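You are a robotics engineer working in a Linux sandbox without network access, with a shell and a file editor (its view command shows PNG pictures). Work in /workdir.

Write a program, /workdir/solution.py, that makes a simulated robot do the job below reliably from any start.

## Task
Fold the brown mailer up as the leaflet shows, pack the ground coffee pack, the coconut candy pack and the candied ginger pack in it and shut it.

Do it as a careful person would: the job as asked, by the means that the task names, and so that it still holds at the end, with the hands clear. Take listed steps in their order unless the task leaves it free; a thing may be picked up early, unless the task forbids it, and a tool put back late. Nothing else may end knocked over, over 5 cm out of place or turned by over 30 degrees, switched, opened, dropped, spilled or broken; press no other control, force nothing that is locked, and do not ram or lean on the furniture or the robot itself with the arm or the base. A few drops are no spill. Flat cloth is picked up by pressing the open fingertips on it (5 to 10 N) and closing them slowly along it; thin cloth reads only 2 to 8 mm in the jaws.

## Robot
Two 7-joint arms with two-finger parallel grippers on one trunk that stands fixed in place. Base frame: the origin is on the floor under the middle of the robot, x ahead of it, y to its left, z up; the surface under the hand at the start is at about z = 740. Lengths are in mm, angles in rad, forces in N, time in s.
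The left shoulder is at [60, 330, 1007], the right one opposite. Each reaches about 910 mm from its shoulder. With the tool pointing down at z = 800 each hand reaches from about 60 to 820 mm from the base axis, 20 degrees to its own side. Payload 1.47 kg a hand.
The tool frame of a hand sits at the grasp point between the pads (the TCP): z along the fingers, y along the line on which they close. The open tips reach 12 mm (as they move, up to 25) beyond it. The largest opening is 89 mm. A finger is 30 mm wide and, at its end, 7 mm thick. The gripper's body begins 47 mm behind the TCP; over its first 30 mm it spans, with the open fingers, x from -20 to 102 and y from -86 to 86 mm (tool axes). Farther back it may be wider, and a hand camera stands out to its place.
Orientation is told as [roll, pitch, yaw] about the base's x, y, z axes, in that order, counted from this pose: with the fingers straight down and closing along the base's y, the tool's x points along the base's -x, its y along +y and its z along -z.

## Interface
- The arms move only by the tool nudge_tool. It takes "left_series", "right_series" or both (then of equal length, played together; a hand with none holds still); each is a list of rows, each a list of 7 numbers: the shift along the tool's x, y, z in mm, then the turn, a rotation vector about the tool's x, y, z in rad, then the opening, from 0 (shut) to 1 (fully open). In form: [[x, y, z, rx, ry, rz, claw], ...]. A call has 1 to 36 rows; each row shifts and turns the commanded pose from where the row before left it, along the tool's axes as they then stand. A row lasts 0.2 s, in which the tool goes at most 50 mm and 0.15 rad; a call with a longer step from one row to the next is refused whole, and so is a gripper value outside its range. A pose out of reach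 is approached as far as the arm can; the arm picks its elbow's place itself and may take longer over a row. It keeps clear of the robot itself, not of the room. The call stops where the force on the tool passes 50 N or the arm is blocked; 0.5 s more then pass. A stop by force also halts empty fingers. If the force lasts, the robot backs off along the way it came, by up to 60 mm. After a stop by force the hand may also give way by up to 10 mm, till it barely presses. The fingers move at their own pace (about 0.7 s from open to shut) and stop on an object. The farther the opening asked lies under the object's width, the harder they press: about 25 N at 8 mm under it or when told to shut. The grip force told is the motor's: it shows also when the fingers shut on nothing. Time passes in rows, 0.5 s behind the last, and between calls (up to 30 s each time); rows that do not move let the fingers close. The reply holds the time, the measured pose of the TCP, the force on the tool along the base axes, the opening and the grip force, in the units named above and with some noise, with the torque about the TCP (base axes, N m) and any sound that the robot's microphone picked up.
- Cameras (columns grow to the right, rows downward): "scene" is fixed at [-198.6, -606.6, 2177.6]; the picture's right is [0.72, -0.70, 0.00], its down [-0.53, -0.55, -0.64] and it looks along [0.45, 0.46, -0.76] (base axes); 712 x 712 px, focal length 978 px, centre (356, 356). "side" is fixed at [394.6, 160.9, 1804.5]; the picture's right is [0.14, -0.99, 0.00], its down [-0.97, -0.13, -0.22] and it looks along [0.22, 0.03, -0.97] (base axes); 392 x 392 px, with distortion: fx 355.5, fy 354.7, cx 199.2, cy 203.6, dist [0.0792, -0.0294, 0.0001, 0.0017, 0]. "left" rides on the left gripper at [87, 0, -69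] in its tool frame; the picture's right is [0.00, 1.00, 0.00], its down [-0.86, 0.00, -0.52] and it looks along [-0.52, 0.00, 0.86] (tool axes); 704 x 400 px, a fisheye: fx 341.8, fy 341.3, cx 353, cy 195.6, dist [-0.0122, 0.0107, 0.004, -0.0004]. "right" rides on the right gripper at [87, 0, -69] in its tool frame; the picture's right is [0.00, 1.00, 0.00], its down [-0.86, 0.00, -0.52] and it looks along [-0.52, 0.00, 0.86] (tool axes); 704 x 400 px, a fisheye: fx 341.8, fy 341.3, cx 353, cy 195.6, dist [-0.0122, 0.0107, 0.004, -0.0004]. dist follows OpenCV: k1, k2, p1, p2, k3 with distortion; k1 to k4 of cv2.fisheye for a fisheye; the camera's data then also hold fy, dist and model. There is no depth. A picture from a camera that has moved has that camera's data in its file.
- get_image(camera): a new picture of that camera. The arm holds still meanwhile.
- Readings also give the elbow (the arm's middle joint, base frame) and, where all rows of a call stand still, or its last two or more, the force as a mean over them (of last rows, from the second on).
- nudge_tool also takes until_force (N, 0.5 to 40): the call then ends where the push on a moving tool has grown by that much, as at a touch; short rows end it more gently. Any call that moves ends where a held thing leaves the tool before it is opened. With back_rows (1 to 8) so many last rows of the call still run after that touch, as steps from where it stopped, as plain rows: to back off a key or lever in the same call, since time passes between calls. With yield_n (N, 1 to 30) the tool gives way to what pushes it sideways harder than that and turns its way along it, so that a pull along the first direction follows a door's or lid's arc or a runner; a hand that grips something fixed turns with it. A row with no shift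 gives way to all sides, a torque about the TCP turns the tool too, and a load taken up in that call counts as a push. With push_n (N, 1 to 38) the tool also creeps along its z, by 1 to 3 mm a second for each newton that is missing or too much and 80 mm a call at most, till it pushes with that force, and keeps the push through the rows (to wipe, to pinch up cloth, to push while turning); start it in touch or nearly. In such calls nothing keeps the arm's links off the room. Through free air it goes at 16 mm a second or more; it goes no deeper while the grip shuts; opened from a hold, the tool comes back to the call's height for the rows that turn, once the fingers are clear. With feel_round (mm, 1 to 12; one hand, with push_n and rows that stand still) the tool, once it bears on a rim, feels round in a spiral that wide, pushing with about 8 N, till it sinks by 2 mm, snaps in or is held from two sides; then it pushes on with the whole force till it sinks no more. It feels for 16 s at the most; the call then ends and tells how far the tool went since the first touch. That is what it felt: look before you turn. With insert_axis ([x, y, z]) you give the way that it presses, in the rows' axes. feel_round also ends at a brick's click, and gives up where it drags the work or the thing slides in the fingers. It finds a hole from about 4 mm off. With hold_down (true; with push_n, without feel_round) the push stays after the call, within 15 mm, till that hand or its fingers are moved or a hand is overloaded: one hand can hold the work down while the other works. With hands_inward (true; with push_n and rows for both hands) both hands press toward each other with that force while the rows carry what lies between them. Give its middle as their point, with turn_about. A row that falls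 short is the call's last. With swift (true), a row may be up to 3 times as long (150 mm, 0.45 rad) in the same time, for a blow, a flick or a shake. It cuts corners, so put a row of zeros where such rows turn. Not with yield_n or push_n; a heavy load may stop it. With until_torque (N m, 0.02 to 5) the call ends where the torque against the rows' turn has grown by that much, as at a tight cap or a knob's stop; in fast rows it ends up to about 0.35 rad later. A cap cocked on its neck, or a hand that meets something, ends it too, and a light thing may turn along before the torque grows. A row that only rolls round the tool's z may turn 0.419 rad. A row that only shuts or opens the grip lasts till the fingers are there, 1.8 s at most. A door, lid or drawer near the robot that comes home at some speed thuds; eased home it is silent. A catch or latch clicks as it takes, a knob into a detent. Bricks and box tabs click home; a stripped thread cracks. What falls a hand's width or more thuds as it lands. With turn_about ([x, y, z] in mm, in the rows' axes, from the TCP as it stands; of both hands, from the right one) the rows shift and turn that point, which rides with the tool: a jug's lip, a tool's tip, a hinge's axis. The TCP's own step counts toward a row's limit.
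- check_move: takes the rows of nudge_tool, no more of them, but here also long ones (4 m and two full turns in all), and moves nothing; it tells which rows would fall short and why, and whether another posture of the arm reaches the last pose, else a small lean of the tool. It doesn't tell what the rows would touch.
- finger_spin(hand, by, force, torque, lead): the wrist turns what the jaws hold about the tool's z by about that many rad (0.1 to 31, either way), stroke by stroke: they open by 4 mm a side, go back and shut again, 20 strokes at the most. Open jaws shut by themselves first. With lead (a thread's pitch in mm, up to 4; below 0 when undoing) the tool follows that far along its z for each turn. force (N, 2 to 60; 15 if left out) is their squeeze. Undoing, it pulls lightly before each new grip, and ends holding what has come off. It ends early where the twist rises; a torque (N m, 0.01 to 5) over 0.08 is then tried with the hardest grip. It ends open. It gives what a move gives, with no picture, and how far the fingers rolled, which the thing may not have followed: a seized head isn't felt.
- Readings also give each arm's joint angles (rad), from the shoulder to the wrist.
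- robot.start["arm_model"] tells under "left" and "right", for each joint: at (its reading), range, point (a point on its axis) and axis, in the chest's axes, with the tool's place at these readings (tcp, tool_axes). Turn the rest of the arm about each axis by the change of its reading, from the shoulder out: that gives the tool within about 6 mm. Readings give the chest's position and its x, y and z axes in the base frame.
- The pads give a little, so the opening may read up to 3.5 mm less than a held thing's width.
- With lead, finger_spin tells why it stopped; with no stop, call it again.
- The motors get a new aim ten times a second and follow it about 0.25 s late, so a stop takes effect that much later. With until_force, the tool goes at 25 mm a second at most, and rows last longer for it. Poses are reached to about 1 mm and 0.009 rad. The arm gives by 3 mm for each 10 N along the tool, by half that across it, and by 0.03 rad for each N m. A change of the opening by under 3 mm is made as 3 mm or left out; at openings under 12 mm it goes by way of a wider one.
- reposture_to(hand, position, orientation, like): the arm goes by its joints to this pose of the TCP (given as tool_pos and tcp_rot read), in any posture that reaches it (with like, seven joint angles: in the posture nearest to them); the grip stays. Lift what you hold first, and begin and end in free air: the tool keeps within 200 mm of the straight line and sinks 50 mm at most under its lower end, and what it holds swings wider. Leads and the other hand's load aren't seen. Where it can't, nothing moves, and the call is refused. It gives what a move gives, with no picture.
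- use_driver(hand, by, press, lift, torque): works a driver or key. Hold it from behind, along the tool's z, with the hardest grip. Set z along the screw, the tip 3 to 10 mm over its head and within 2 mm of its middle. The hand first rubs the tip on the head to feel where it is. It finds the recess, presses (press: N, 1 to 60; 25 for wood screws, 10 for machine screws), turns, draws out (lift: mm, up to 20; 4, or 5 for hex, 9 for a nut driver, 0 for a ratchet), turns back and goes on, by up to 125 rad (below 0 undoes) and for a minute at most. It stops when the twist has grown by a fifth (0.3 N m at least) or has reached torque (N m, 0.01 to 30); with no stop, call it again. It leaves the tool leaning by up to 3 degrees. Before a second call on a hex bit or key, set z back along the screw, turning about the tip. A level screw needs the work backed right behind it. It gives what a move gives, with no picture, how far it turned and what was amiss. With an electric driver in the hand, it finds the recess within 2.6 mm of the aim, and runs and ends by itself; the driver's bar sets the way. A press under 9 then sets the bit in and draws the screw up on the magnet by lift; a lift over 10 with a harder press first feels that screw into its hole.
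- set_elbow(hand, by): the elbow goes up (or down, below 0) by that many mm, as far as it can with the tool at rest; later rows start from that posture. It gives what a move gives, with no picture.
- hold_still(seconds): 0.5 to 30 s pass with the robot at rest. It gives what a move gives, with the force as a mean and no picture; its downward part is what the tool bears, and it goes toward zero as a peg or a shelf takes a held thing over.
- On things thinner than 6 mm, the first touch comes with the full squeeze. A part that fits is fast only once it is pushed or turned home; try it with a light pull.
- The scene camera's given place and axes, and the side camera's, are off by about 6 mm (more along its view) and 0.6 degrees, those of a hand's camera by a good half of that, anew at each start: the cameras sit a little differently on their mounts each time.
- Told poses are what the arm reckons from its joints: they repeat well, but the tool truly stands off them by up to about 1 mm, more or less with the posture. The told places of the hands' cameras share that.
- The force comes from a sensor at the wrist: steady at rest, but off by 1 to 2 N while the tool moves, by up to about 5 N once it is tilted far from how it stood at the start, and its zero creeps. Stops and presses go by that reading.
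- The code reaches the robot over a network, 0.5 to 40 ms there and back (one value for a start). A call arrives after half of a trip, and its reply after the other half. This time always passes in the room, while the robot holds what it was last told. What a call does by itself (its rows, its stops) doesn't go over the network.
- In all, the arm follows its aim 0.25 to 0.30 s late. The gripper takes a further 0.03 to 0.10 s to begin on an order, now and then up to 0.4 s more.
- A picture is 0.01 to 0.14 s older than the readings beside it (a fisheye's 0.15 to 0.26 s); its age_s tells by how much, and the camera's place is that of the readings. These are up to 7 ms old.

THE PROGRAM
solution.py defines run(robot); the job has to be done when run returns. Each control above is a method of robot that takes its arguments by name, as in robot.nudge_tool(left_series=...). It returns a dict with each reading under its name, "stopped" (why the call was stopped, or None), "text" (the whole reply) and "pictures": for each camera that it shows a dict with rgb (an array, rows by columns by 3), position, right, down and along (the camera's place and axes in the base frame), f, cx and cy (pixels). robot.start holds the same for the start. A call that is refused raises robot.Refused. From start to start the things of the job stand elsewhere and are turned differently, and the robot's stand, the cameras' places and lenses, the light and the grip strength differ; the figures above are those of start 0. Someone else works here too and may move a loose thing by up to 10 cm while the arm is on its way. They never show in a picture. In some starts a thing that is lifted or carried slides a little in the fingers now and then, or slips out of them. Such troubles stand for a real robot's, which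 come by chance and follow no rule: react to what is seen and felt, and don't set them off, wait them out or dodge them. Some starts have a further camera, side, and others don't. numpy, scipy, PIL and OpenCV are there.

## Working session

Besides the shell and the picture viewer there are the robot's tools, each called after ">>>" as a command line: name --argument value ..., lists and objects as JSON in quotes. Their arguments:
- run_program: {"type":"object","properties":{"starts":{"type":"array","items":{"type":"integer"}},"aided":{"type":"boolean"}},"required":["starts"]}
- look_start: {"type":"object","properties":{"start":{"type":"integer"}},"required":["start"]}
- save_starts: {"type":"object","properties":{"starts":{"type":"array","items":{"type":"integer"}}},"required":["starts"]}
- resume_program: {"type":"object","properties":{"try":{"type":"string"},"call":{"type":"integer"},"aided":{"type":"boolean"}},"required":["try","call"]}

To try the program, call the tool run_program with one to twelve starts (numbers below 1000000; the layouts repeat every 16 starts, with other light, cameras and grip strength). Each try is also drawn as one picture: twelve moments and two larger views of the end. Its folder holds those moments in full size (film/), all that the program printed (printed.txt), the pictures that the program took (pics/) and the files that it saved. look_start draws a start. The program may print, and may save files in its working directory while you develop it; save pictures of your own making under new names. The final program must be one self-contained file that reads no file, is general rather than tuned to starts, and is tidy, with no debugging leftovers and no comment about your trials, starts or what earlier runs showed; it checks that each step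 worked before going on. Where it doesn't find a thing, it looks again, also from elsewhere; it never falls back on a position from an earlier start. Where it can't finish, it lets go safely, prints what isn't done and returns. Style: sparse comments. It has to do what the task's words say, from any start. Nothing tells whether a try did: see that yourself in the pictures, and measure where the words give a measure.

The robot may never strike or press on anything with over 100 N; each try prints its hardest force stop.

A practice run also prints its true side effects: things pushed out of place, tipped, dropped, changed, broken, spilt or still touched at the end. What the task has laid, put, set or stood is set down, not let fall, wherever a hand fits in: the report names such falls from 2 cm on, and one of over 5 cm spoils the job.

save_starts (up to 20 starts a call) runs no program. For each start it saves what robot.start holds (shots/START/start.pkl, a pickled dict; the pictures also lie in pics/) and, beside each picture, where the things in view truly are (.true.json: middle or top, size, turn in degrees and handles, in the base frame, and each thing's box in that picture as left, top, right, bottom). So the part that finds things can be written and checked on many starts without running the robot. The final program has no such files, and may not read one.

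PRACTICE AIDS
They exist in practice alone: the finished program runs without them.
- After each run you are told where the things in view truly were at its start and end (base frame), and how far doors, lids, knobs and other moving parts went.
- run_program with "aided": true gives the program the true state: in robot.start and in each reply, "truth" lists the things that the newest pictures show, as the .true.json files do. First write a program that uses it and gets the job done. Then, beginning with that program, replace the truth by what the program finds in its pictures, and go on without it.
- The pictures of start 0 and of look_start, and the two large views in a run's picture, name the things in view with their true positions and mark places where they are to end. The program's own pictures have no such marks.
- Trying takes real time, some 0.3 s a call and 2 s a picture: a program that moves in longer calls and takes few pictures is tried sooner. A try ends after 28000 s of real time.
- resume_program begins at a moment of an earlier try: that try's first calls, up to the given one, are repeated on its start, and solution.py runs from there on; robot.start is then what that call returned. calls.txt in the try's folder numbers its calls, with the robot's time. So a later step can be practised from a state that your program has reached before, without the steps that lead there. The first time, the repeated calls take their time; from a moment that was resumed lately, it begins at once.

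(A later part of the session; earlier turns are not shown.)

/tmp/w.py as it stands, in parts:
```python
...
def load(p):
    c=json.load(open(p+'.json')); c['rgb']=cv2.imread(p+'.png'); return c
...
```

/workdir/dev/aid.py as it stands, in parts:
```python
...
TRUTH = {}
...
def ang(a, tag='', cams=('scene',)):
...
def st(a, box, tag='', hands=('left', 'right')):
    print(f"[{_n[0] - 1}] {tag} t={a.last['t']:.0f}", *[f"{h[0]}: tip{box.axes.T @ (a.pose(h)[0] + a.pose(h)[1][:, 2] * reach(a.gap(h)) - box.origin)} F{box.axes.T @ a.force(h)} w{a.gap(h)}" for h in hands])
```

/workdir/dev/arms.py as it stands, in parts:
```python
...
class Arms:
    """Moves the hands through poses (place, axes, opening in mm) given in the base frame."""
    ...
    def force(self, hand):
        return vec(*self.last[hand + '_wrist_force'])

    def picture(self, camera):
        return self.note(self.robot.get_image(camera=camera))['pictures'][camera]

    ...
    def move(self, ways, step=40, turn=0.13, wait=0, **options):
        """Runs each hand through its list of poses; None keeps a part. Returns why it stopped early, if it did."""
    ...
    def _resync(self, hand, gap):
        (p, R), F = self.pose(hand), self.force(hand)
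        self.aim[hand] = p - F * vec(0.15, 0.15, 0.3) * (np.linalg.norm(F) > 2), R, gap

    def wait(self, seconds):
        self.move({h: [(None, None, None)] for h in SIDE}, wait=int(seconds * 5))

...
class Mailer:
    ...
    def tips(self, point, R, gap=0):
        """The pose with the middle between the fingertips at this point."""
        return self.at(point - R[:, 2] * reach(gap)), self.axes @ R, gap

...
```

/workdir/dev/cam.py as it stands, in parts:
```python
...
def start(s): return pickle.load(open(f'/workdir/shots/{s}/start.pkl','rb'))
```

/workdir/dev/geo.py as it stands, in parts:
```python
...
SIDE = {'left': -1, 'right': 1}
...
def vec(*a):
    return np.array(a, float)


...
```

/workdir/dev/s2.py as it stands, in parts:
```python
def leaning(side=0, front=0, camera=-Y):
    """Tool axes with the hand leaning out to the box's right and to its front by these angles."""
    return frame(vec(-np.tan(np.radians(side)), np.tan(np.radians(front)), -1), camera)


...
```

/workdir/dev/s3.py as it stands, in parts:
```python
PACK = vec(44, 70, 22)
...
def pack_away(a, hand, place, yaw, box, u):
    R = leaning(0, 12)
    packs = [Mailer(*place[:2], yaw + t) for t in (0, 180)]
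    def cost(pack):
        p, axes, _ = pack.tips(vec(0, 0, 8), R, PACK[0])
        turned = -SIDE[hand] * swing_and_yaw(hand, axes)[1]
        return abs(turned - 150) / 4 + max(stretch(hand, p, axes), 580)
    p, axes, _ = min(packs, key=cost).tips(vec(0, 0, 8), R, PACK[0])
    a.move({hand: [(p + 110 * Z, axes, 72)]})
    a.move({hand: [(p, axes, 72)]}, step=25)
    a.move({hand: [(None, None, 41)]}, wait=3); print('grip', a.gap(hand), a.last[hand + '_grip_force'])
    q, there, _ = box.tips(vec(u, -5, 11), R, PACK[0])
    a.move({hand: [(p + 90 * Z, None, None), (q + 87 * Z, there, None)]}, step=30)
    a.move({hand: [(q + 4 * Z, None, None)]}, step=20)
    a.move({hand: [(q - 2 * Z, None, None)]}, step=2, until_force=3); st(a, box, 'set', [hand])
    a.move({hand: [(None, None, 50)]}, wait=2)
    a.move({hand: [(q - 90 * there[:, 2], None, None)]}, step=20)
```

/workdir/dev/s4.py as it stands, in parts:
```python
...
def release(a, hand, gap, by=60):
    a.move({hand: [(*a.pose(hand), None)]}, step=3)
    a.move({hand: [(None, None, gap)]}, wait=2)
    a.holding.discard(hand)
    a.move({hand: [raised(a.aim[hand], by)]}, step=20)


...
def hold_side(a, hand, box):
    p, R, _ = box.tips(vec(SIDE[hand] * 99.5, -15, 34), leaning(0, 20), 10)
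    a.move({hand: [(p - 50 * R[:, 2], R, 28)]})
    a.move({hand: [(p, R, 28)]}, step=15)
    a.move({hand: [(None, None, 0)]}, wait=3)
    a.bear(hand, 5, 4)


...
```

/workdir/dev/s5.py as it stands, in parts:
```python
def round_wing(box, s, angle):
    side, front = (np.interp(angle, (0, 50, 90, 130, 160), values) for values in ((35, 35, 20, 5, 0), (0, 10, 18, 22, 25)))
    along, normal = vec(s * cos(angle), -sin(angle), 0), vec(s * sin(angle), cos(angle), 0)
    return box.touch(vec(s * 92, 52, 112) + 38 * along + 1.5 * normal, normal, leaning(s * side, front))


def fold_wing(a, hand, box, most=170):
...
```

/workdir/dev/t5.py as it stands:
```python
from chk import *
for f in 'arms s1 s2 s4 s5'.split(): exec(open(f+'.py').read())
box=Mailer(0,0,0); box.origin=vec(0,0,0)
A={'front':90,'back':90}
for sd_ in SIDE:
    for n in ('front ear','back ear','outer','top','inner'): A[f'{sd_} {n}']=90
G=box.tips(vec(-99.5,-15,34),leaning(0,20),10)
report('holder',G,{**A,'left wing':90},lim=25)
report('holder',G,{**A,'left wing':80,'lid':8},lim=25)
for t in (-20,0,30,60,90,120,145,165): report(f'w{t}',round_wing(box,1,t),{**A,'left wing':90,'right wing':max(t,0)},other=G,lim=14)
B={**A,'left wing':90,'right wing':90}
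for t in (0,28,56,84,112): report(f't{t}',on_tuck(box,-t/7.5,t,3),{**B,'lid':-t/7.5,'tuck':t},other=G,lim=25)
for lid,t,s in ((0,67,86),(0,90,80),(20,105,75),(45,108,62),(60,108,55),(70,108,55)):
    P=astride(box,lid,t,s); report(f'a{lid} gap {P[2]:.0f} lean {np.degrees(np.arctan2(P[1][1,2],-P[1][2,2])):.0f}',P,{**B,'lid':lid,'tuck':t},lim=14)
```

```bash
cd /workdir && cut -c1-230 runs/036_start7/printed.txt | head -32; python3 -c "
import pickle
s=pickle.load(open('shots/7/start.pkl','rb'))
for h in ('left','right'):
    print(h); 
    m=s['arm_model'][h]
    print(m)
print(s.keys())
"
```

```text
[1]  (chain 91) 505 1 741 -90 0 lbe=89 lfe=89 liw=87 low=90 lwt=93 rfe=89 riw=85 row=90 rwt=94
grip 43.5 10.0
[8] set t=478 l: tip[-55.6  -5.6  12.9] F[-0.7 -0.2 -0.5] w43.5
[12] ground coffee pack 507 2 741 -92 0 bw=90 fw=90 lbe=89 lfe=89 liw=87 low=90 lwt=93 rwt=94
[500.0, 59.0, 754.0] -90.0
grip 43.5 9.8
[19] set t=497 r: tip[ 0.2 -5.5  9.2] F[-0.1  0.2 -0.5] w43.5
[23] coconut candy pack (chain 96) 528 241 742 -126 0 fw=90 lwt=92 l=14 rbe=89 rfe=89 riw=85 rlw=5 row=90 rwt=95
[501.0, 2.0, 751.0] -92.0
grip 43.5 8.3
  [27] note: ['right hand out of reach, approached as far as the arm can: row 21 (row 21: joint 1 at its end (1 is at the shoulder); short by 12.0 mm and 0.017 rad)']
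  [28] note: ['right hand out of reach, approached as far as the arm can: row 1 (row 1: joint 1 at its end (1 is at the shoulder); short by 18.0 mm and 0.0 rad)']
  [29] note: ['right hand out of reach, approached as far as the arm can: row 2 (row 2: joint 1 at its end (1 is at the shoulder); short by 4.0 mm and 0.0 rad)']
[29] set t=515 r: tip[155.2  78.5  96.7] F[-0.2 -0.  -0.5] w43.5
  [31] note: ['right hand out of reach, approached as far as the arm can: row 1 (row 1: joint 1 at its end (1 is at the shoulder); short by 17.0 mm and 0.0 rad)']
[33] candied ginger pack (chain 96) 528 241 742 -126 0 fw=90 lwt=92 l=14 rbe=89 rfe=89 riw=85 rlw=5 row=90 rwt=95
[500.0, 69.0, 751.0] -141.0
  [34] note: ['right hand out of reach, approached as far as the arm can: row 1 (row 1: joint 1 at its end (1 is at the shoulder); short by 32.0 mm and 0.087 rad)']
  [35] note: ['right hand out of reach, approached as far as the arm can: row 1 (row 1: joint 1 at its end (1 is at the shoulder); short by 14.0 mm and 0.035 rad)']
[39] held t=524 l: tip[ 12.7 -54.7 150.7] F[-0.4 -0.7 -0.3] w0.0 r: tip[155.4  77.7  91.3] F[-0.2  0.1 -0.2] w0.0
[40]  (chain 96) 528 241 742 -126 0 fw=90 lwt=92 l=14 rbe=89 rfe=89 riw=85 rlw=5 row=90 rwt=95
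  [41] note: ['left hand out of reach, approached as far as the arm can: row 7 (row 7: joint 7 at its end (1 is at the shoulder); short by 24.0 mm and 0.087 rad)']
  [42] note: ['left hand out of reach, approached as far as the arm can: row 1 (row 1: joint 7 at its end (1 is at the shoulder); short by 5.0 mm and 0.017 rad)']
[42] wing t=527 l: tip[-122.8   51.   148.5] F[ 0.  -0.7  0.5] w0.0 r: tip[155.4  77.6  91.5] F[ 0.1 -0.1  0.1] w0.0
[44]  (chain 96) 537 240 741 -131 0 lbe=89 low=90 lwt=92 l=13 rbe=89 riw=85 rlw=5 row=90 rwt=94
  [45] note: ['left hand out of reach, approached as far as the arm can: row 18 (row 18: joint 2, 7 at its end (1 is at the shoulder); short by 12.0 mm and 0.07 rad)']
[47] left wing 493 202 741 -152 0 bw=91 lfe=89 liw=87 llw=2 low=90 lwt=92 l=22 rbe=90 rlw=5 rwt=94 tf=2
  [50] note: ['right hand out of reach, approached as far as the arm can: row 2 (row 2: joint 1 at its end (1 is at the shoulder); short by 10.0 mm and 0.0 rad)']
[52] free (chain 101) 493 202 741 -153 0 lbe=89 lfe=89 liw=87 llw=2 low=90 lwt=92 rbe=89 riw=85 rlw=5 row=90 rwt=94
[60] held t=553 l: tip[-99.  -15.3  33. ] F[-0.4  0.7  5.3] w9.7 r: tip[173.8  49.4 149.8] F[-0.2  0.  -0.1] w0.0
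[61]  491 203 742 -153 0 bw=91 fw=90 lbe=90 lfe=90 liw=88 llw=2 low=90 lwt=92 l=20 rlw=5 rwt=94
  [63] note: ['right hand out of reach, approached as far as the arm can: row 20 (row 20: joint 1 at its end (1 is at the shoulder); short by 5.0 mm and 0.035 rad)']
left
{'at': [-0.50702, 0.39933, 0.795, 1.59907, -0.29548, 1.26868, -2.8037], 'range': [[-3.05433, 3.05433], [-2.02458, 2.05949], [-3.05433, 3.05433], [-0.05236, 3.15905], [-3.05433, 3.05433], [-1.65806, 3.10669], [-3.05433, 3.05433]], 'point': [[60.0, 330.0, 0.0], [60.0, 330.0, 0.0], [159.6, 385.3, 269.9], [207.4, 369.0, 255.7], [544.2, 274.8, 224.3], [544.2, 274.8, 224.3], [615.9, 249.7, 127.2]], 'axis': [[0.0, 0.0, -1.0], [-0.4856, 0.8742, 0.0], [-0.3399, -0.1888, -0.9213], [0.2348, 0.9316, -0.2775], [-0.9007, 0.3159, 0.2983], [0.3311, 0.9436, 0.0004], [0.0007, -0.0007, 1.0]], 'slides': [False, False, False, False, False, False, False], 'tcp': [615.8, 249.8, -22.6], 'tool_axes': [[-1.0, -0.0004, 0.0007], [-0.0004, 1.0, 0.0007], [-0.0007, 0.0007, -1.0]]}
right
{'at': [1.49034, -0.40509, -0.88174, 2.0087, -0.31398, 1.40604, -2.43753], 'range': [[-3.05433, 3.05433], [-2.02458, 2.05949], [-3.05433, 3.05433], [-0.05236, 3.15905], [-3.05433, 3.05433], [-1.65806, 3.10669], [-3.05433, 3.05433]], 'point': [[60.0, -330.0, 0.0], [60.0, -330.0, 0.0], [50.7, -445.1, 269.3], [93.6, -417.8, 282.4], [376.0, -209.8, 299.4], [376.0, -209.8, 299.4], [434.1, -160.6, 202.5]], 'axis': [[0.0, 0.0, 1.0], [-0.9968, 0.0804, 0.0], [-0.0317, -0.3928, 0.9191], [-0.5767, 0.7582, 0.3042], [0.7527, 0.6379, -0.1628], [-0.6466, 0.7628, -0.0007], [0.0013, 0.0003, -1.0]], 'slides': [False, False, False, False, False, False, False], 'tcp': [434.3, -160.6, 52.7], 'tool_axes': [[-1.0, 0.001, -0.0013], [0.001, 1.0, 0.0003], [0.0013, 0.0003, -1.0]]}
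dict_keys(['stopped', 'text', 't', 'left_tool_pos', 'left_tcp_rot', 'left_wrist_force', 'left_torque', 'left_gripper_width', 'left_grip_force', 'left_joint angles', 'left_elbow', 'right_tool_pos', 'right_tcp_rot', 'right_wrist_force', 'right_torque', 'right_gripper_width', 'right_grip_force', 'right_joint angles', 'right_elbow', 'chest position', 'chest axes', 'pictures', 'arm_model'])
```

View /workdir/runs/036_start7/film.png

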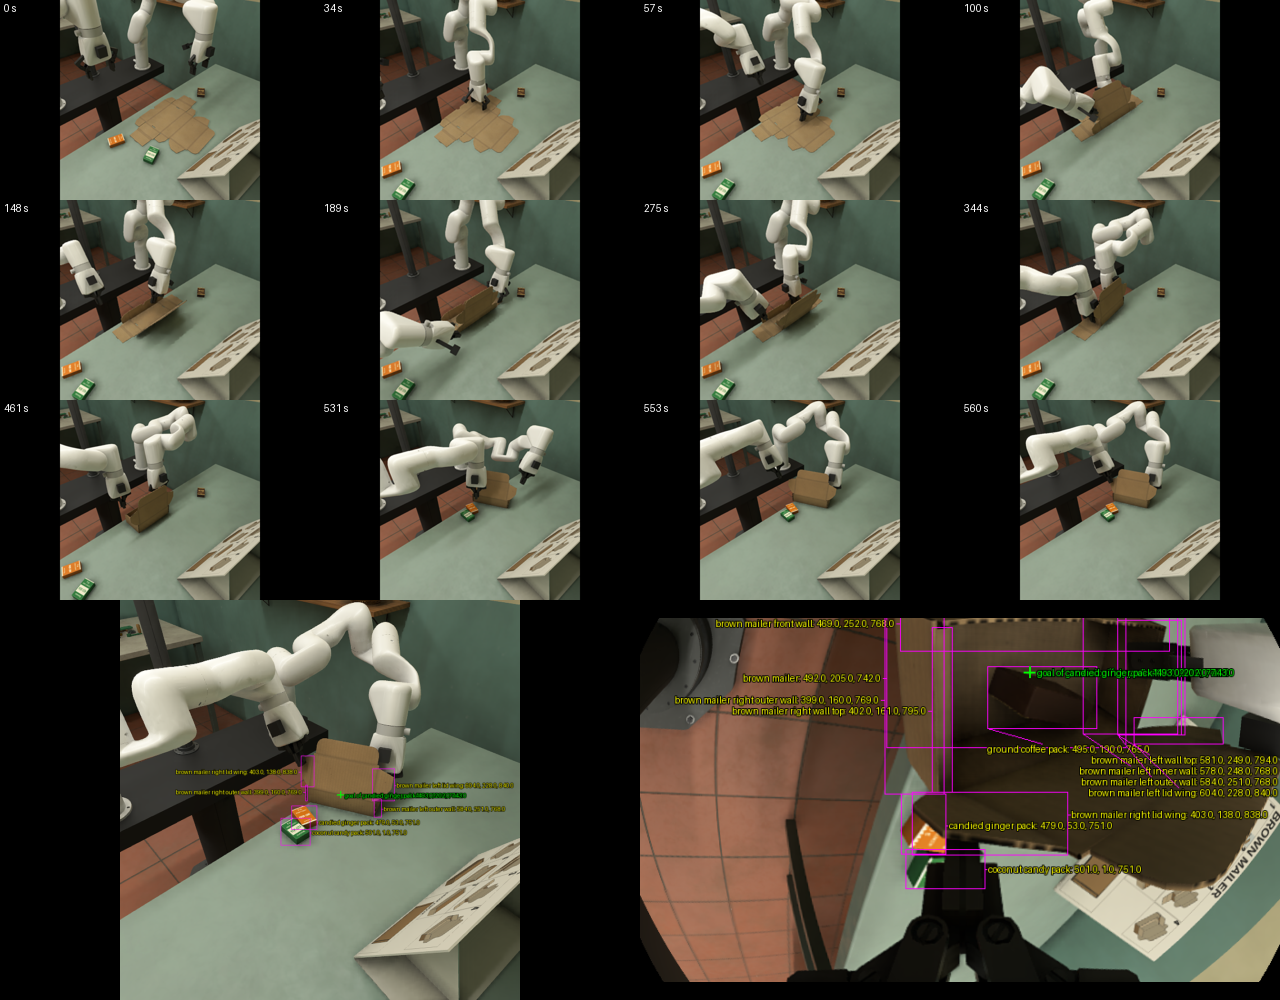

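```bash
cd /workdir && python3 - <<'EOF'
s=open('dev/s3.py').read()
s=s.replace("""    a.move({hand: [(p + 90 * Z, None, None), (q + 87 * Z, there, None)]}, step=30)
    a.move({hand: [(q + 4 * Z, None, None)]}, step=20)
    a.move({hand: [(q - 2 * Z, None, None)]}, step=2, until_force=3); st(a, box, 'set', [hand])
    a.move({hand: [(None, None, 50)]}, wait=2)
    a.move({hand: [(q - 90 * there[:, 2], None, None)]}, step=20)
""","""    beside = box.tips(vec(SIDE[hand] * 280, -30, 90), R, PACK[0])[0]
    a.move({hand: [(p + 70 * Z, None, None), (beside, there, None), (q - 80 * there[:, 2], None, None)]}, step=30)
    a.move({hand: [(q - 25 * there[:, 2], None, None), (q + 4 * Z, None, None)]}, step=20)
    a.move({hand: [(q - 3 * Z, None, None)]}, step=2, until_force=3); st(a, box, 'set', [hand])
    a.move({hand: [(None, None, 50)]}, wait=2)
    a.move({hand: [(q + 20 * Z, None, None), (q - 90 * there[:, 2], None, None), (beside + 40 * Z, None, None)]}, step=20)
""")
s=s.replace("box.tips(vec(u, -5, 11), R, PACK[0])","box.tips(vec(u, 0, 11), R, PACK[0])")
open('dev/s3.py','w').write(s)
EOF
cat > dev/e24.py <<'EOF'


def run(robot):
    a = Arms(robot); edge = 430; box = ang(a)
    a.move({'right': [box.tips(vec(260, -40, 150), leaning(0, 12))]})
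    for name, hand, u in (('ground coffee pack', 'left', -56), ('coconut candy pack', 'right', 0), ('candied ginger pack', 'right', 56)):
        t = TRUTH[name]; pack_away(a, hand, t['centre'], t['yaw'], box, u); box = ang(a, name, ('scene', hand))
        print(TRUTH[name]['centre'], TRUTH[name]['yaw'])
    a.move({'right': [box.tips(vec(110, -35, 100), leaning(0, 20), 28)]})
    hold_side(a, 'right', box); st(a, box, 'held'); box = ang(a)
    fold_wing(a, 'left', box); ang(a, 'left wing', ('scene', 'left'))
    release(a, 'right', 28); 
    a.move({'right': [box.tips(vec(230, -40, 150), leaning(20, 12))]}); box = ang(a, 'free')
    a.move({'left': [box.tips(vec(-150, -60, 110), leaning(0, 20), 28)]})
    hold_side(a, 'left', box); st(a, box, 'held'); box = ang(a)
    fold_wing(a, 'right', box); ang(a, 'right wing', ('scene', 'right'))
EOF
dev/mk.sh geo.py arms.py aid.py s1.py s2.py s3.py s4.py s5.py e24.py
```

```text
ok
```

>>> resume_program --try "035_start7" --call 318 --aided true

```text
start 7: the program ran to its end; ended at 587 s after 72 calls; force stops 1, the hardest at 50 N; side effects: sh box left side is still touched; sh box left inner is still touched; picture: runs/037_start7/film.png
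truly, at the start (base frame, mm): brown mailer middle [572.0, 72.0, 741.0], turned -87.0 degrees; ground coffee pack middle [580.0, 370.0, 751.0], turned 35.0 degrees; brown mailer inside top [576.0, 72.0, 743.0], turned -87.0 degrees; coconut candy pack middle [694.0, -144.0, 751.0], turned -159.0 degrees; candied ginger pack middle [524.0, -211.0, 751.0], turned 161.0 degrees; brown mailer left inner wall middle [564.0, 261.0, 741.0], turned to 0.0 degrees (shut 90.0, open 0.0); brown mailer left wall top middle [565.0, 232.0, 741.0], turned to -0.0 degrees (shut 90.0, open 0.0); brown mailer left back ear middle [644.0, 198.0, 741.0], turned to 0.0 degrees (shut 90.0, open 0.0); brown mailer left outer wall middle [567.0, 202.0, 741.0], turned to -0.0 degrees (shut 90.0, open 0.0); brown mailer left lid wing middle [722.0, 190.0, 741.0], turned to 0.0 degrees (shut 90.0, open 0.0); brown mailer left front ear middle [490.0, 191.0, 741.0], turned to -0.0 degrees (shut 90.0, open 0.0); brown mailer back wall middle [650.0, 76.0, 741.0], turned to -0.0 degrees (shut 90.0, open 0.0); brown mailer lid middle [727.0, 79.0, 741.0], turned to -0.0 degrees (shut 90.0, open 0.0); brown mailer front wall middle [495.0, 69.0, 741.0], turned to 0.0 degrees (shut 90.0, open 0.0); brown mailer right front ear middle [501.0, -53.0, 741.0], turned to -0.0 degrees (shut 90.0, open 0.0); brown mailer tuck flap middle [799.0, 82.0, 741.0], turned to -0.0 degrees (shut 90.0, open 0.0)
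truly, at the end (base frame, mm): brown mailer middle [503.0, 6.0, 742.0], turned -91.0 degrees; ground coffee pack middle [502.0, 61.0, 754.0], turned -90.0 degrees; brown mailer inside top [507.0, 6.0, 743.0], turned -91.0 degrees; coconut candy pack middle [502.0, 5.0, 754.0], turned -91.0 degrees; candied ginger pack middle [502.0, -50.0, 754.0], turned -90.0 degrees; brown mailer left wall top middle [504.0, 105.0, 794.0], turned to 93.1 degrees (shut 90.0, open 0.0); brown mailer left inner wall middle [504.0, 102.0, 768.0], turned to 87.5 degrees (shut 90.0, open 0.0); brown mailer left outer wall middle [504.0, 109.0, 768.0], turned to 90.0 degrees (shut 90.0, open 0.0); brown mailer left lid wing middle [539.0, 100.0, 846.0], turned to 81.4 degrees (shut 90.0, open 0.0); brown mailer front wall middle [452.0, 6.0, 768.0], turned to 90.4 degrees (shut 90.0, open 0.0); brown mailer right lid wing middle [538.0, -92.0, 846.0], turned to 73.9 degrees (shut 90.0, open 0.0); brown mailer back wall middle [555.0, 5.0, 768.0], turned to 89.2 degrees (shut 90.0, open 0.0); brown mailer lid middle [557.0, 5.0, 844.0], turned to -0.8 degrees (shut 90.0, open 0.0); brown mailer right wall top middle [502.0, -95.0, 794.0], turned to 93.2 degrees (shut 90.0, open 0.0); brown mailer right outer wall middle [502.0, -98.0, 768.0], turned to 89.5 degrees (shut 90.0, open 0.0); brown mailer right inner wall middle [502.0, -91.0, 768.0], turned to 86.0 degrees (shut 90.0, open 0.0)
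truly, parts that move: brown mailer left inner wall turns from 90 (shut) to 0 (open) degrees: 0 at the start, 0 to 87.6 on the way, 87.5 at the end; brown mailer left wall top turns from 90 (shut) to 0 (open) degrees: -0 at the start, -0 to 93.1 on the way, 93.1 at the end; brown mailer left back ear turns from 90 (shut) to 0 (open) degrees: 0 at the start, 0 to 89.5 on the way, 89.5 at the end; brown mailer left outer wall turns from 90 (shut) to 0 (open) degrees: -0 at the start, -0 to 90 on the way, 90 at the end; brown mailer left lid wing turns from 90 (shut) to 0 (open) degrees: 0 at the start, -0.6 to 160.8 on the way, 81.4 at the end; brown mailer left front ear turns from 90 (shut) to 0 (open) degrees: -0 at the start, -0 to 89.4 on the way, 89.4 at the end; brown mailer back wall turns from 90 (shut) to 0 (open) degrees: -0 at the start, -0 to 90.5 on the way, 89.2 at the end; brown mailer lid turns from 90 (shut) to 0 (open) degrees: -0 at the start, -3.5 to 0.6 on the way, -0.8 at the end
[1]  (chain 91) 505 1 741 -90 0 fw=90 lfe=89 liw=87 low=90 lwt=93 riw=85 rlw=1 row=90 rwt=94
grip 43.5 9.7
[8] set t=480 l: tip[-56.   -0.8  11.1] F[-1.  -0.4  0.3] w43.5
[12] ground coffee pack (chain 91) 505 4 741 -91 0 lfe=89 liw=87 low=90 lwt=93 rbe=89 riw=85 rlw=1 row=90 rwt=94
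[505.0, 59.0, 754.0] -90.0
grip 43.5 10.4
  [17] stop: stopped in row 5 (right hand): the force on the tool passed its limit at 50 N (the readings are from
[18] set t=500 r: tip[ 0.5 -0.  17.4] F[-0.3  0.2 -0.2] w43.5
[22] coconut candy pack (chain 91) 506 5 741 -91 0 lbe=89 liw=87 low=90 lwt=93 rbe=89 riw=85 rlw=1 row=90 rwt=94
[504.0, 3.0, 754.0] -91.0
grip 43.5 7.9
[28] set t=522 r: tip[55.6 -0.5 17.5] F[0.1 0.6 1. ] w43.5
[32] candied ginger pack (chain 91) 506 4 741 -91 0 lbe=89 liw=87 low=90 lwt=93 rbe=89 riw=85 rlw=1 row=90 rwt=94
[504.0, -53.0, 754.0] -90.0
[41] held t=538 l: tip[-276.7  -35.7  131.1] F[-0.7 -0.5 -0.3] w50.0 r: tip[ 99.1 -15.8  33.7] F[-0.   0.8  5.2] w9.7
[42]  504 5 742 -91 0 bw=90 fw=90 liw=87 rbe=90 riw=86 rlw=1 row=90 rwt=94
[45] wing t=550 l: tip[-57.8  30.  113.1] F[-1.2 -1.5 -0.1] w0.0 r: tip[100.4 -13.6  33.3] F[ 0.6 -0.3  4.8] w9.7
[47]  (chain 88) 505 5 742 -91 0 fw=90 lbe=89 liw=87 llw=160 lwt=93 l=-3 rbe=90 riw=86 rlw=1 row=90 rwt=95
[50] left wing 505 5 742 -91 0 bw=89 fw=90 liw=87 llw=81 low=90 lwt=93 riw=86 rlw=1 row=90 rwt=95
[55] free (chain 89) 504 5 741 -91 0 lbe=89 liw=87 llw=81 low=90 lwt=93 riw=86 rlw=1 row=90 rwt=93
[63] held t=569 l: tip[-100.2  -15.3   34.1] F[-1.2 -1.7  5.3] w9.7 r: tip[230.2 -40.  149.9] F[-0.   0.4  0. ] w0.0
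[64]  503 5 742 -91 0 bw=89 fw=90 lbe=90 liw=88 llw=81 low=90 lwt=93 rlw=1 rwt=93
[67] wing t=583 l: tip[-100.8  -14.    33.6] F[-1.7 -1.1  4.9] w9.7 r: tip[ 57.4  29.6 112.7] F[ 0.6 -0.8 -0.2] w0.0
[69]  (chain 88) 504 6 742 -90 0 fw=90 lbe=90 liw=88 llw=81 low=90 lwt=93 l=-4 riw=86 rlw=159 row=90 rwt=93
[72] right wing 503 6 742 -91 0 bw=89 fw=90 liw=88 llw=81 low=90 lwt=93 riw=86 rlw=74 row=90 rwt=93
```

```bash
cd /workdir && ls runs/037_start7/pics | grep png | tr '\n' ' '; sed -n 318,345p runs/037_start7/calls.txt; cat dev/mont.py
```

```text
361_right.png 362_scene.png 373_scene.png 374_left.png 383_scene.png 384_right.png 393_scene.png 394_right.png 404_scene.png 408_scene.png 409_left.png 411_scene.png 412_left.png 417_scene.png 426_scene.png 430_scene.png 431_right.png 433_scene.png 434_right.png 318 461.1 s get_image
319 461.1 s get_image
320 463.4 s nudge_tool
321 467.4 s nudge_tool
322 468.9 s nudge_tool
323 470.9 s nudge_tool
324 477.0 s nudge_tool
325 478.6 s nudge_tool
326 480.1 s nudge_tool
327 481.5 s nudge_tool
328 485.4 s nudge_tool
329 485.4 s get_image
330 485.5 s get_image
331 488.2 s nudge_tool
332 490.5 s nudge_tool
333 492.3 s nudge_tool
334 497.6 s nudge_tool
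335 499.3 s nudge_tool
336 500.5 s nudge_tool
337 501.8 s nudge_tool
338 506.4 s nudge_tool
339 506.4 s get_image
340 506.4 s get_image
341 510.8 s nudge_tool
342 512.3 s nudge_tool
343 514.0 s nudge_tool
344 520.0 s nudge_tool
345 521.5 s nudge_tool
import sys
from PIL import Image
out=sys.argv[1]; cols=int(sys.argv[2]); sc=float(sys.argv[3]); ims=[Image.open(f).convert('RGB') for f in sys.argv[4:]]
ims=[i.resize((int(i.width*sc),int(i.height*sc)),Image.LANCZOS) for i in ims]
w=max(i.width for i in ims);h=max(i.height for i in ims)
W=Image.new('RGB',(w*cols,h*((len(ims)+cols-1)//cols)))
for k,i in enumerate(ims): W.paste(i,((k%cols)*w,(k//cols)*h))
W.save(out)
```

View /workdir/runs/037_start7/film.png

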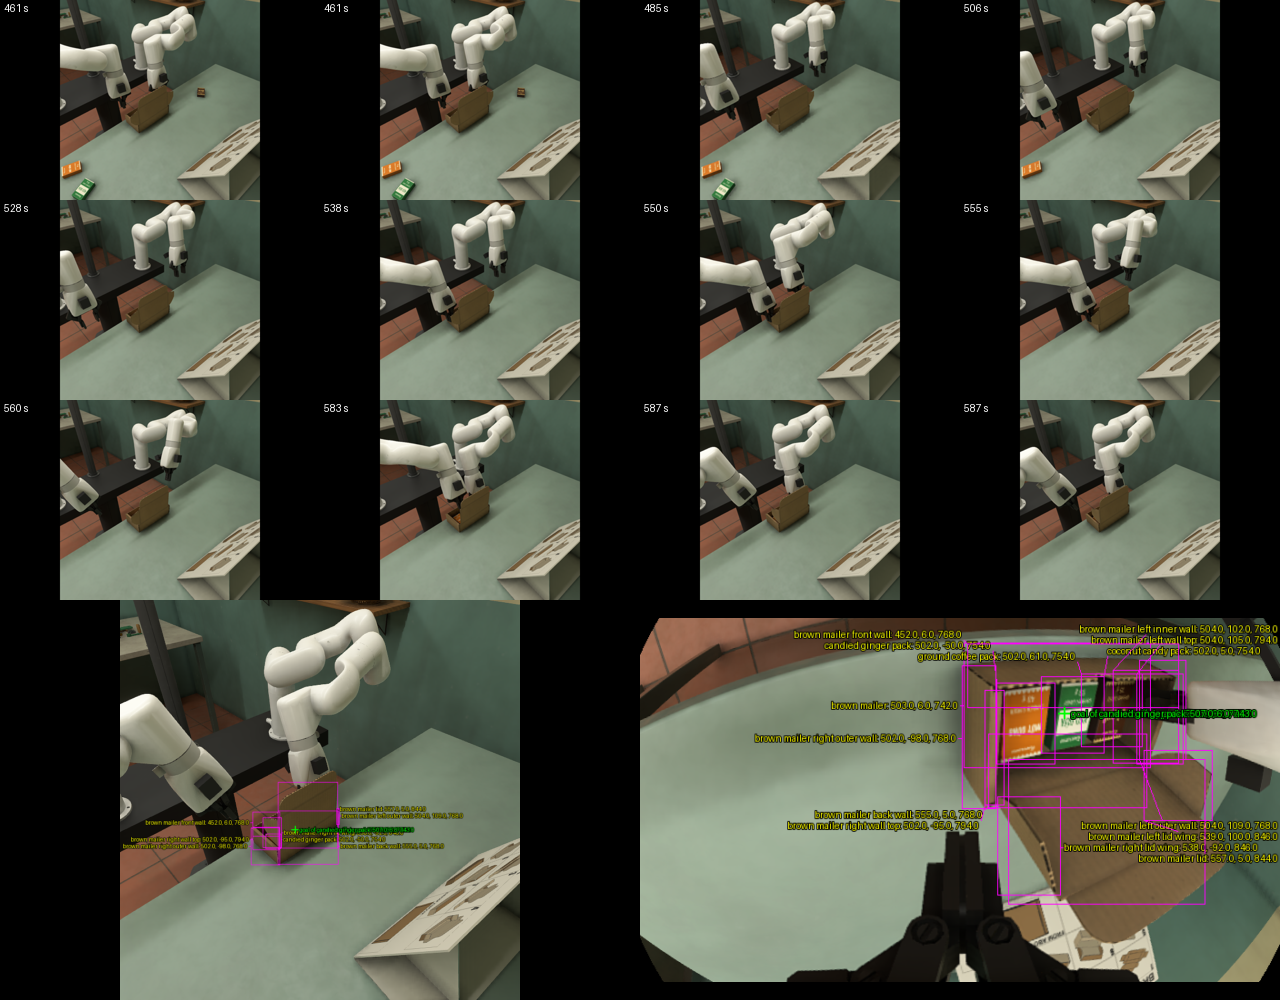

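```bash
cd /workdir && cat > dev/e25.py <<'EOF'


def run(robot):
    a = Arms(robot); edge = 430; box = ang(a, cams=('scene', 'right')); hand = 'right'
    a.aim[hand] = (*a.aim[hand][:2], 41)
    t = TRUTH['coconut candy pack']; print(t)
    st(a, box, 'start')
    q, there, _ = box.tips(vec(0, 0, 11), leaning(0, 12), PACK[0])
    for p in (q - 50 * there[:, 2], q - 25 * there[:, 2], q + 15 * Z, q + 10 * Z, q + 7 * Z, q + 4 * Z, q + 2 * Z, q):
        a.move({hand: [(p, None, None)]}, step=5, wait=2); st(a, box, 'down', [hand]); a.picture(hand); t = TRUTH['coconut candy pack']; print(t['centre'], t['yaw'], t.get('tilt'), a.last['right_torque'])
        if a.force(hand)[2] > 10: break
EOF
dev/mk.sh geo.py arms.py aid.py s1.py s2.py s3.py s4.py s5.py e25.py; grep -n "stop" runs/037_start7/printed.txt
```

```text
ok
7:  [17] stop: stopped in row 5 (right hand): the force on the tool passed its limit at 50 N (the readings are from
```

>>> resume_program --try "037_start7" --call 334 --aided true

```text
start 7: the program ran to its end; ended at 509 s after 18 calls; force stops 0; side effects: sh candy is still touched; sh coffee is still touched; picture: runs/038_start7/film.png
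truly, at the start (base frame, mm): brown mailer middle [572.0, 72.0, 741.0], turned -87.0 degrees; ground coffee pack middle [580.0, 370.0, 751.0], turned 35.0 degrees; brown mailer inside top [576.0, 72.0, 743.0], turned -87.0 degrees; coconut candy pack middle [694.0, -144.0, 751.0], turned -159.0 degrees; candied ginger pack middle [524.0, -211.0, 751.0], turned 161.0 degrees; brown mailer left inner wall middle [564.0, 261.0, 741.0], turned to 0.0 degrees (shut 90.0, open 0.0); brown mailer left wall top middle [565.0, 232.0, 741.0], turned to -0.0 degrees (shut 90.0, open 0.0); brown mailer left back ear middle [644.0, 198.0, 741.0], turned to 0.0 degrees (shut 90.0, open 0.0); brown mailer left outer wall middle [567.0, 202.0, 741.0], turned to -0.0 degrees (shut 90.0, open 0.0); brown mailer left lid wing middle [722.0, 190.0, 741.0], turned to 0.0 degrees (shut 90.0, open 0.0); brown mailer left front ear middle [490.0, 191.0, 741.0], turned to -0.0 degrees (shut 90.0, open 0.0); brown mailer back wall middle [650.0, 76.0, 741.0], turned to -0.0 degrees (shut 90.0, open 0.0); brown mailer lid middle [727.0, 79.0, 741.0], turned to -0.0 degrees (shut 90.0, open 0.0); brown mailer front wall middle [495.0, 69.0, 741.0], turned to 0.0 degrees (shut 90.0, open 0.0); brown mailer right front ear middle [501.0, -53.0, 741.0], turned to -0.0 degrees (shut 90.0, open 0.0); brown mailer tuck flap middle [799.0, 82.0, 741.0], turned to -0.0 degrees (shut 90.0, open 0.0)
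truly, at the end (base frame, mm): brown mailer middle [506.0, 5.0, 741.0], turned -91.0 degrees; ground coffee pack middle [505.0, 60.0, 754.0], turned -90.0 degrees; brown mailer inside top [510.0, 5.0, 743.0], turned -91.0 degrees; coconut candy pack middle [504.0, 5.0, 759.0], turned -91.0 degrees; candied ginger pack middle [520.0, -419.0, 751.0], turned 161.0 degrees; brown mailer front wall middle [454.0, 6.0, 768.0], turned to 90.5 degrees (shut 90.0, open 0.0); brown mailer back wall middle [557.0, 4.0, 768.0], turned to 90.5 degrees (shut 90.0, open 0.0); brown mailer lid middle [556.0, 4.0, 844.0], turned to 0.6 degrees (shut 90.0, open 0.0); brown mailer left inner wall middle [507.0, 101.0, 768.0], turned to 86.6 degrees (shut 90.0, open 0.0); brown mailer right inner wall middle [504.0, -92.0, 768.0], turned to 85.1 degrees (shut 90.0, open 0.0); brown mailer left wall top middle [507.0, 105.0, 794.0], turned to 92.6 degrees (shut 90.0, open 0.0); brown mailer right wall top middle [504.0, -96.0, 794.0], turned to 94.1 degrees (shut 90.0, open 0.0); brown mailer left front ear middle [478.0, 105.0, 766.0], turned to 89.4 degrees (shut 90.0, open 0.0); brown mailer left outer wall middle [507.0, 108.0, 768.0], turned to 89.5 degrees (shut 90.0, open 0.0); brown mailer right outer wall middle [504.0, -99.0, 768.0], turned to 89.5 degrees (shut 90.0, open 0.0); brown mailer left lid wing middle [558.0, 115.0, 845.0], turned to -0.6 degrees (shut 90.0, open 0.0)
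truly, parts that move: brown mailer left inner wall turns from 90 (shut) to 0 (open) degrees: 0 at the start, 0 to 86.6 on the way, 86.6 at the end; brown mailer left wall top turns from 90 (shut) to 0 (open) degrees: -0 at the start, -0 to 92.6 on the way, 92.6 at the end; brown mailer left back ear turns from 90 (shut) to 0 (open) degrees: 0 at the start, 0 to 0 on the way, 0 at the end; brown mailer left outer wall turns from 90 (shut) to 0 (open) degrees: -0 at the start, -0 to 89.5 on the way, 89.5 at the end; brown mailer left lid wing turns from 90 (shut) to 0 (open) degrees: 0 at the start, -0.6 to 0 on the way, -0.6 at the end; brown mailer left front ear turns from 90 (shut) to 0 (open) degrees: -0 at the start, -0 to 89.4 on the way, 89.4 at the end; brown mailer back wall turns from 90 (shut) to 0 (open) degrees: -0 at the start, -0 to 90.5 on the way, 90.5 at the end; brown mailer lid turns from 90 (shut) to 0 (open) degrees: -0 at the start, -0 to 0.6 on the way, 0.6 at the end
[2]  505 4 741 -91 0 bw=90 fw=90 lfe=89 liw=87 lwt=93 riw=85 rlw=1 rwt=94
{'name': 'coconut candy pack', 'centre': [487.0, 5.0, 832.0], 'size': [44.0, 70.0, 22.0], 'yaw': -91.0, 'tilt': 0, 'foot_top_z': [821.0, 843.0]}
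[2] start t=498 l: tip[-277.2  -34.4  131.2] F[-0.6 -0.3 -0.2] w50.0 r: tip[ -0.9 -17.2  89.5] F[ 0.2  0.1 -0.6] w43.5
[3] down t=500 r: tip[ 0.7 -9.8 59.9] F[-0.1  0.3 -0.8] w43.5
[494.0, 4.0, 803.0] -91.0 0 [-0.03, 0.03, 0.0]
[5] down t=502 r: tip[ 0.5 -4.6 35.1] F[ 0.   0.  -0.9] w43.5
[499.0, 4.0, 778.0] -91.0 0 [-0.01, -0.01, 0.0]
[7] down t=504 r: tip[-0.1 -0.2 25.9] F[-0.1  0.1 -0.7] w43.5
[504.0, 4.0, 768.0] -91.0 0 [-0.02, 0.0, 0.0]
[9] down t=505 r: tip[-0.1  0.1 21.2] F[-0.   0.3 -0.7] w43.5
[504.0, 4.0, 764.0] -91.0 0 [-0.01, 0.04, 0.0]
[11] down t=506 r: tip[-0.1  0.2 17.9] F[-0.   0.4 -0.6] w43.5
[504.0, 4.0, 760.0] -91.0 0 [-0.01, 0.06, 0.0]
[13] down t=507 r: tip[-0.3  0.2 17.4] F[ 1.  -0.6  3.5] w43.5
[504.0, 5.0, 760.0] -91.0 0 [0.08, 0.02, 0.02]
[15] down t=508 r: tip[-0.8  0.3 17.2] F[ 1.9 -0.2  6.6] w43.5
[504.0, 5.0, 760.0] -91.0 1 [0.21, 0.03, 0.03]
[17] down t=509 r: tip[-0.9  0.3 17. ] F[ 3.5 -0.9 10.5] w43.5
[504.0, 5.0, 759.0] -91.0 1 [0.31, 0.04, 0.05]
```

```bash
cd /workdir
cat > dev/e26.py <<'EOF'


def run(robot):
    a = Arms(robot); edge = 430; box = ang(a); hand = 'right'; s = 1
    a.holding.add('left'); a._resync('left', 0)
    a.move({hand: [round_wing(box, s, 50)]}, step=15)
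    a.move({hand: [round_wing(box, s, t) for t in range(50, 171, 10)]}, step=8)
    for t in (170, 180, 190, 200):
        a.move({hand: [round_wing(box, s, t)]}, step=8, wait=3); st(a, box, f'wing {t}'); ang(a, cams=('scene', hand))
    a.wait(7)
    a.move({hand: [round_wing(box, s, t) for t in range(200, 69, -10)] + [box.tips(vec(s * 160, -20, 150), leaning(s * 20, 10))]}, step=12)
    ang(a, 'right wing', ('scene', 'right'))
    a.wait(10); ang(a, 'right wing', ('scene', 'right'))
EOF
dev/mk.sh geo.py arms.py aid.py s1.py s2.py s3.py s4.py s5.py e26.py; tail -1 runs/037_start7/calls.txt
```

```text
ok
390 586.8 s get_image
```

>>> resume_program --try "037_start7" --call 390 --aided true

```text
start 7: the program ran to its end; ended at 622 s after 23 calls; force stops 1, the hardest at 50 N; side effects: sh box left side is still touched; sh box left inner is still touched; picture: runs/039_start7/film.png
truly, at the start (base frame, mm): brown mailer middle [572.0, 72.0, 741.0], turned -87.0 degrees; ground coffee pack middle [580.0, 370.0, 751.0], turned 35.0 degrees; brown mailer inside top [576.0, 72.0, 743.0], turned -87.0 degrees; coconut candy pack middle [694.0, -144.0, 751.0], turned -159.0 degrees; candied ginger pack middle [524.0, -211.0, 751.0], turned 161.0 degrees; brown mailer left inner wall middle [564.0, 261.0, 741.0], turned to 0.0 degrees (shut 90.0, open 0.0); brown mailer left wall top middle [565.0, 232.0, 741.0], turned to -0.0 degrees (shut 90.0, open 0.0); brown mailer left back ear middle [644.0, 198.0, 741.0], turned to 0.0 degrees (shut 90.0, open 0.0); brown mailer left outer wall middle [567.0, 202.0, 741.0], turned to -0.0 degrees (shut 90.0, open 0.0); brown mailer left lid wing middle [722.0, 190.0, 741.0], turned to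 0.0 degrees (shut 90.0, open 0.0); brown mailer left front ear middle [490.0, 191.0, 741.0], turned to -0.0 degrees (shut 90.0, open 0.0); brown mailer back wall middle [650.0, 76.0, 741.0], turned to -0.0 degrees (shut 90.0, open 0.0); brown mailer lid middle [727.0, 79.0, 741.0], turned to -0.0 degrees (shut 90.0, open 0.0); brown mailer front wall middle [495.0, 69.0, 741.0], turned to 0.0 degrees (shut 90.0, open 0.0); brown mailer right front ear middle [501.0, -53.0, 741.0], turned to -0.0 degrees (shut 90.0, open 0.0); brown mailer tuck flap middle [799.0, 82.0, 741.0], turned to -0.0 degrees (shut 90.0, open 0.0)
truly, at the end (base frame, mm): brown mailer middle [502.0, 5.0, 742.0], turned -91.0 degrees; ground coffee pack middle [502.0, 60.0, 754.0], turned -90.0 degrees; brown mailer inside top [506.0, 5.0, 743.0], turned -91.0 degrees; coconut candy pack middle [501.0, 5.0, 754.0], turned -91.0 degrees; candied ginger pack middle [501.0, -50.0, 754.0], turned -90.0 degrees; brown mailer left wall top middle [504.0, 105.0, 794.0], turned to 93.1 degrees (shut 90.0, open 0.0); brown mailer left inner wall middle [504.0, 102.0, 768.0], turned to 87.4 degrees (shut 90.0, open 0.0); brown mailer left outer wall middle [504.0, 109.0, 768.0], turned to 89.9 degrees (shut 90.0, open 0.0); brown mailer left lid wing middle [539.0, 100.0, 846.0], turned to 81.4 degrees (shut 90.0, open 0.0); brown mailer front wall middle [451.0, 6.0, 768.0], turned to 90.4 degrees (shut 90.0, open 0.0); brown mailer right lid wing middle [536.0, -84.0, 846.0], turned to 100.2 degrees (shut 90.0, open 0.0); brown mailer back wall middle [554.0, 5.0, 768.0], turned to 89.3 degrees (shut 90.0, open 0.0); brown mailer lid middle [556.0, 5.0, 844.0], turned to -1.3 degrees (shut 90.0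, open 0.0); brown mailer right wall top middle [501.0, -95.0, 794.0], turned to 93.2 degrees (shut 90.0, open 0.0); brown mailer right outer wall middle [501.0, -98.0, 768.0], turned to 89.5 degrees (shut 90.0, open 0.0); brown mailer right inner wall middle [501.0, -91.0, 768.0], turned to 86.1 degrees (shut 90.0, open 0.0)
truly, parts that move: brown mailer left inner wall turns from 90 (shut) to 0 (open) degrees: 0 at the start, 0 to 87.5 on the way, 87.4 at the end; brown mailer left wall top turns from 90 (shut) to 0 (open) degrees: -0 at the start, -0 to 93.1 on the way, 93.1 at the end; brown mailer left back ear turns from 90 (shut) to 0 (open) degrees: 0 at the start, 0 to 89.5 on the way, 89.5 at the end; brown mailer left outer wall turns from 90 (shut) to 0 (open) degrees: -0 at the start, -0 to 90 on the way, 89.9 at the end; brown mailer left lid wing turns from 90 (shut) to 0 (open) degrees: 0 at the start, -0.6 to 160.8 on the way, 81.4 at the end; brown mailer left front ear turns from 90 (shut) to 0 (open) degrees: -0 at the start, -0 to 89.5 on the way, 89.5 at the end; brown mailer back wall turns from 90 (shut) to 0 (open) degrees: -0 at the start, -0 to 90.5 on the way, 89.3 at the end; brown mailer lid turns from 90 (shut) to 0 (open) degrees: -0 at the start, -8.5 to 0.6 on the way, -1.3 at the end
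[1]  503 6 742 -91 0 bw=89 fw=90 liw=88 llw=81 low=90 lwt=93 riw=86 rlw=74 row=90 rwt=93
[4] wing 170 t=594 l: tip[-99.9 -14.2  33.5] F[-1.1 -1.2  4.2] w9.7 r: tip[ 57.6  30.1 112.7] F[ 1.  -0.5  0.3] w0.0
[6]  (chain 88) 503 5 742 -91 0 fw=90 liw=87 llw=81 low=90 lwt=93 l=-3 rbe=89 riw=86 rlw=164 rwt=93
[7] wing 180 t=595 l: tip[-99.9 -14.1  33.5] F[-0.9 -1.2  4.2] w9.7 r: tip[ 54.4  36.7 113. ] F[-0.1 -1.  -0.1] w0.0
[9]  (chain 88) 503 5 742 -90 0 fw=90 liw=87 llw=81 low=90 lwt=93 l=-3 rbe=89 riw=86 rlw=172 rwt=93
[10] wing 190 t=597 l: tip[-99.9 -13.8  33.5] F[-0.7 -0.6  4. ] w9.7 r: tip[ 52.   42.5 112.6] F[ 0.3 -1.6 -0.7] w0.0
[12]  (chain 86) 504 5 742 -90 0 fw=90 lbe=90 liw=87 llw=81 low=90 lwt=93 l=-6 rbe=89 riw=86 rlw=172 rwt=93
[13] wing 200 t=598 l: tip[-99.7 -13.5  33.6] F[-0.5  0.1  3.9] w9.7 r: tip[ 51.   48.8 113. ] F[-0.9 -2.2 -0.3] w0.0
[15]  (chain 83) 504 5 742 -90 0 fw=90 lbe=90 lfe=90 liw=87 llw=81 low=90 lwt=93 l=-8 rbe=89 rlw=172 rwt=93
[19] right wing 503 6 742 -91 0 bw=89 fw=90 lbe=90 lfe=90 liw=87 llw=81 low=90 lwt=93 l=-1 riw=86 rlw=100 row=90 rwt=93
[23] right wing 502 5 742 -91 0 bw=89 fw=90 liw=87 llw=81 low=90 lwt=93 l=-1 riw=86 rlw=100 row=90 rwt=93
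```

```bash
cd /workdir
cd dev && python3 t5.py
```

```text
holder tip-:left inner=-0 tip+:left outer=0 rib+:left outer=0 rib-:left inner=0 body:left wing=12 bbox:left wing=18
holder tip-:left inner=-0 tip+:left outer=0 rib+:left outer=0 rib-:left inner=0 body:left wing=5 knk+:left wing=19 knk-:left wing=19 bbox:left wing=20
w-20 rib+:right wing=13 rib-:right wing=13 tip+:right wing=13 tip-:right wing=13
w0 rib+:right wing=-0 rib-:right wing=-0 tip+:right wing=-0 tip-:right wing=-0
w30 tip+:right wing=1 rib+:right wing=1 tip-:right wing=3 rib-:right wing=8
w60 tip+:right wing=0 rib+:right wing=3 tip-:right wing=5 rib-:right wing=13
w90 tip+:right wing=0 rib+:right wing=1 tip-:right wing=6 rib-:right wing=12
w120 rib+:right wing=0 tip+:right wing=1 tip-:right wing=5 rib-:right wing=10
w145 tip+:right wing=1 rib+:right wing=2 tip-:right wing=4 rib-:right wing=9
w165 tip+:right wing=1 tip-:right wing=2 rib+:right wing=5 rib-:right wing=8
t0 tip-:tuck=-0 rib-:tuck=-0 tip+:tuck=0 rib+:tuck=0
t28 tip-:tuck=-0 rib-:tuck=-0 rib+:tuck=0 tip+:tuck=0
t56 tip-:tuck=-0 rib-:tuck=-0 tip+:tuck=0 rib+:tuck=0 bbox:o.body=22
t84 tip+:tuck=-0 rib+:tuck=-0 tip-:tuck=-0 rib-:tuck=0 bbox:o.body=20
t112 tip+:tuck=-0 rib+:tuck=-0 tip-:tuck=0 rib-:tuck=0 bbox:o.body=20 body:front=24
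a0 gap 37 lean -43 tip+:tuck=-0 tip-:lid=1 rib-:lid=11
a0 gap 36 lean -35 tip-:lid=-0 tip+:tuck=0 rib-:lid=9 rib+:tuck=13
a20 gap 34 lean -12 tip+:tuck=0 tip-:lid=0 rib-:lid=9 rib+:tuck=11
a45 gap 41 lean -1 tip+:tuck=-0 tip-:lid=1 rib+:tuck=7 rib-:lid=12
a60 gap 47 lean 8 tip+:tuck=0 tip-:lid=0 rib+:tuck=6 rib-:lid=13
a70 gap 47 lean 18 tip+:tuck=0 tip-:lid=0 rib+:tuck=6 rib-:lid=13
```

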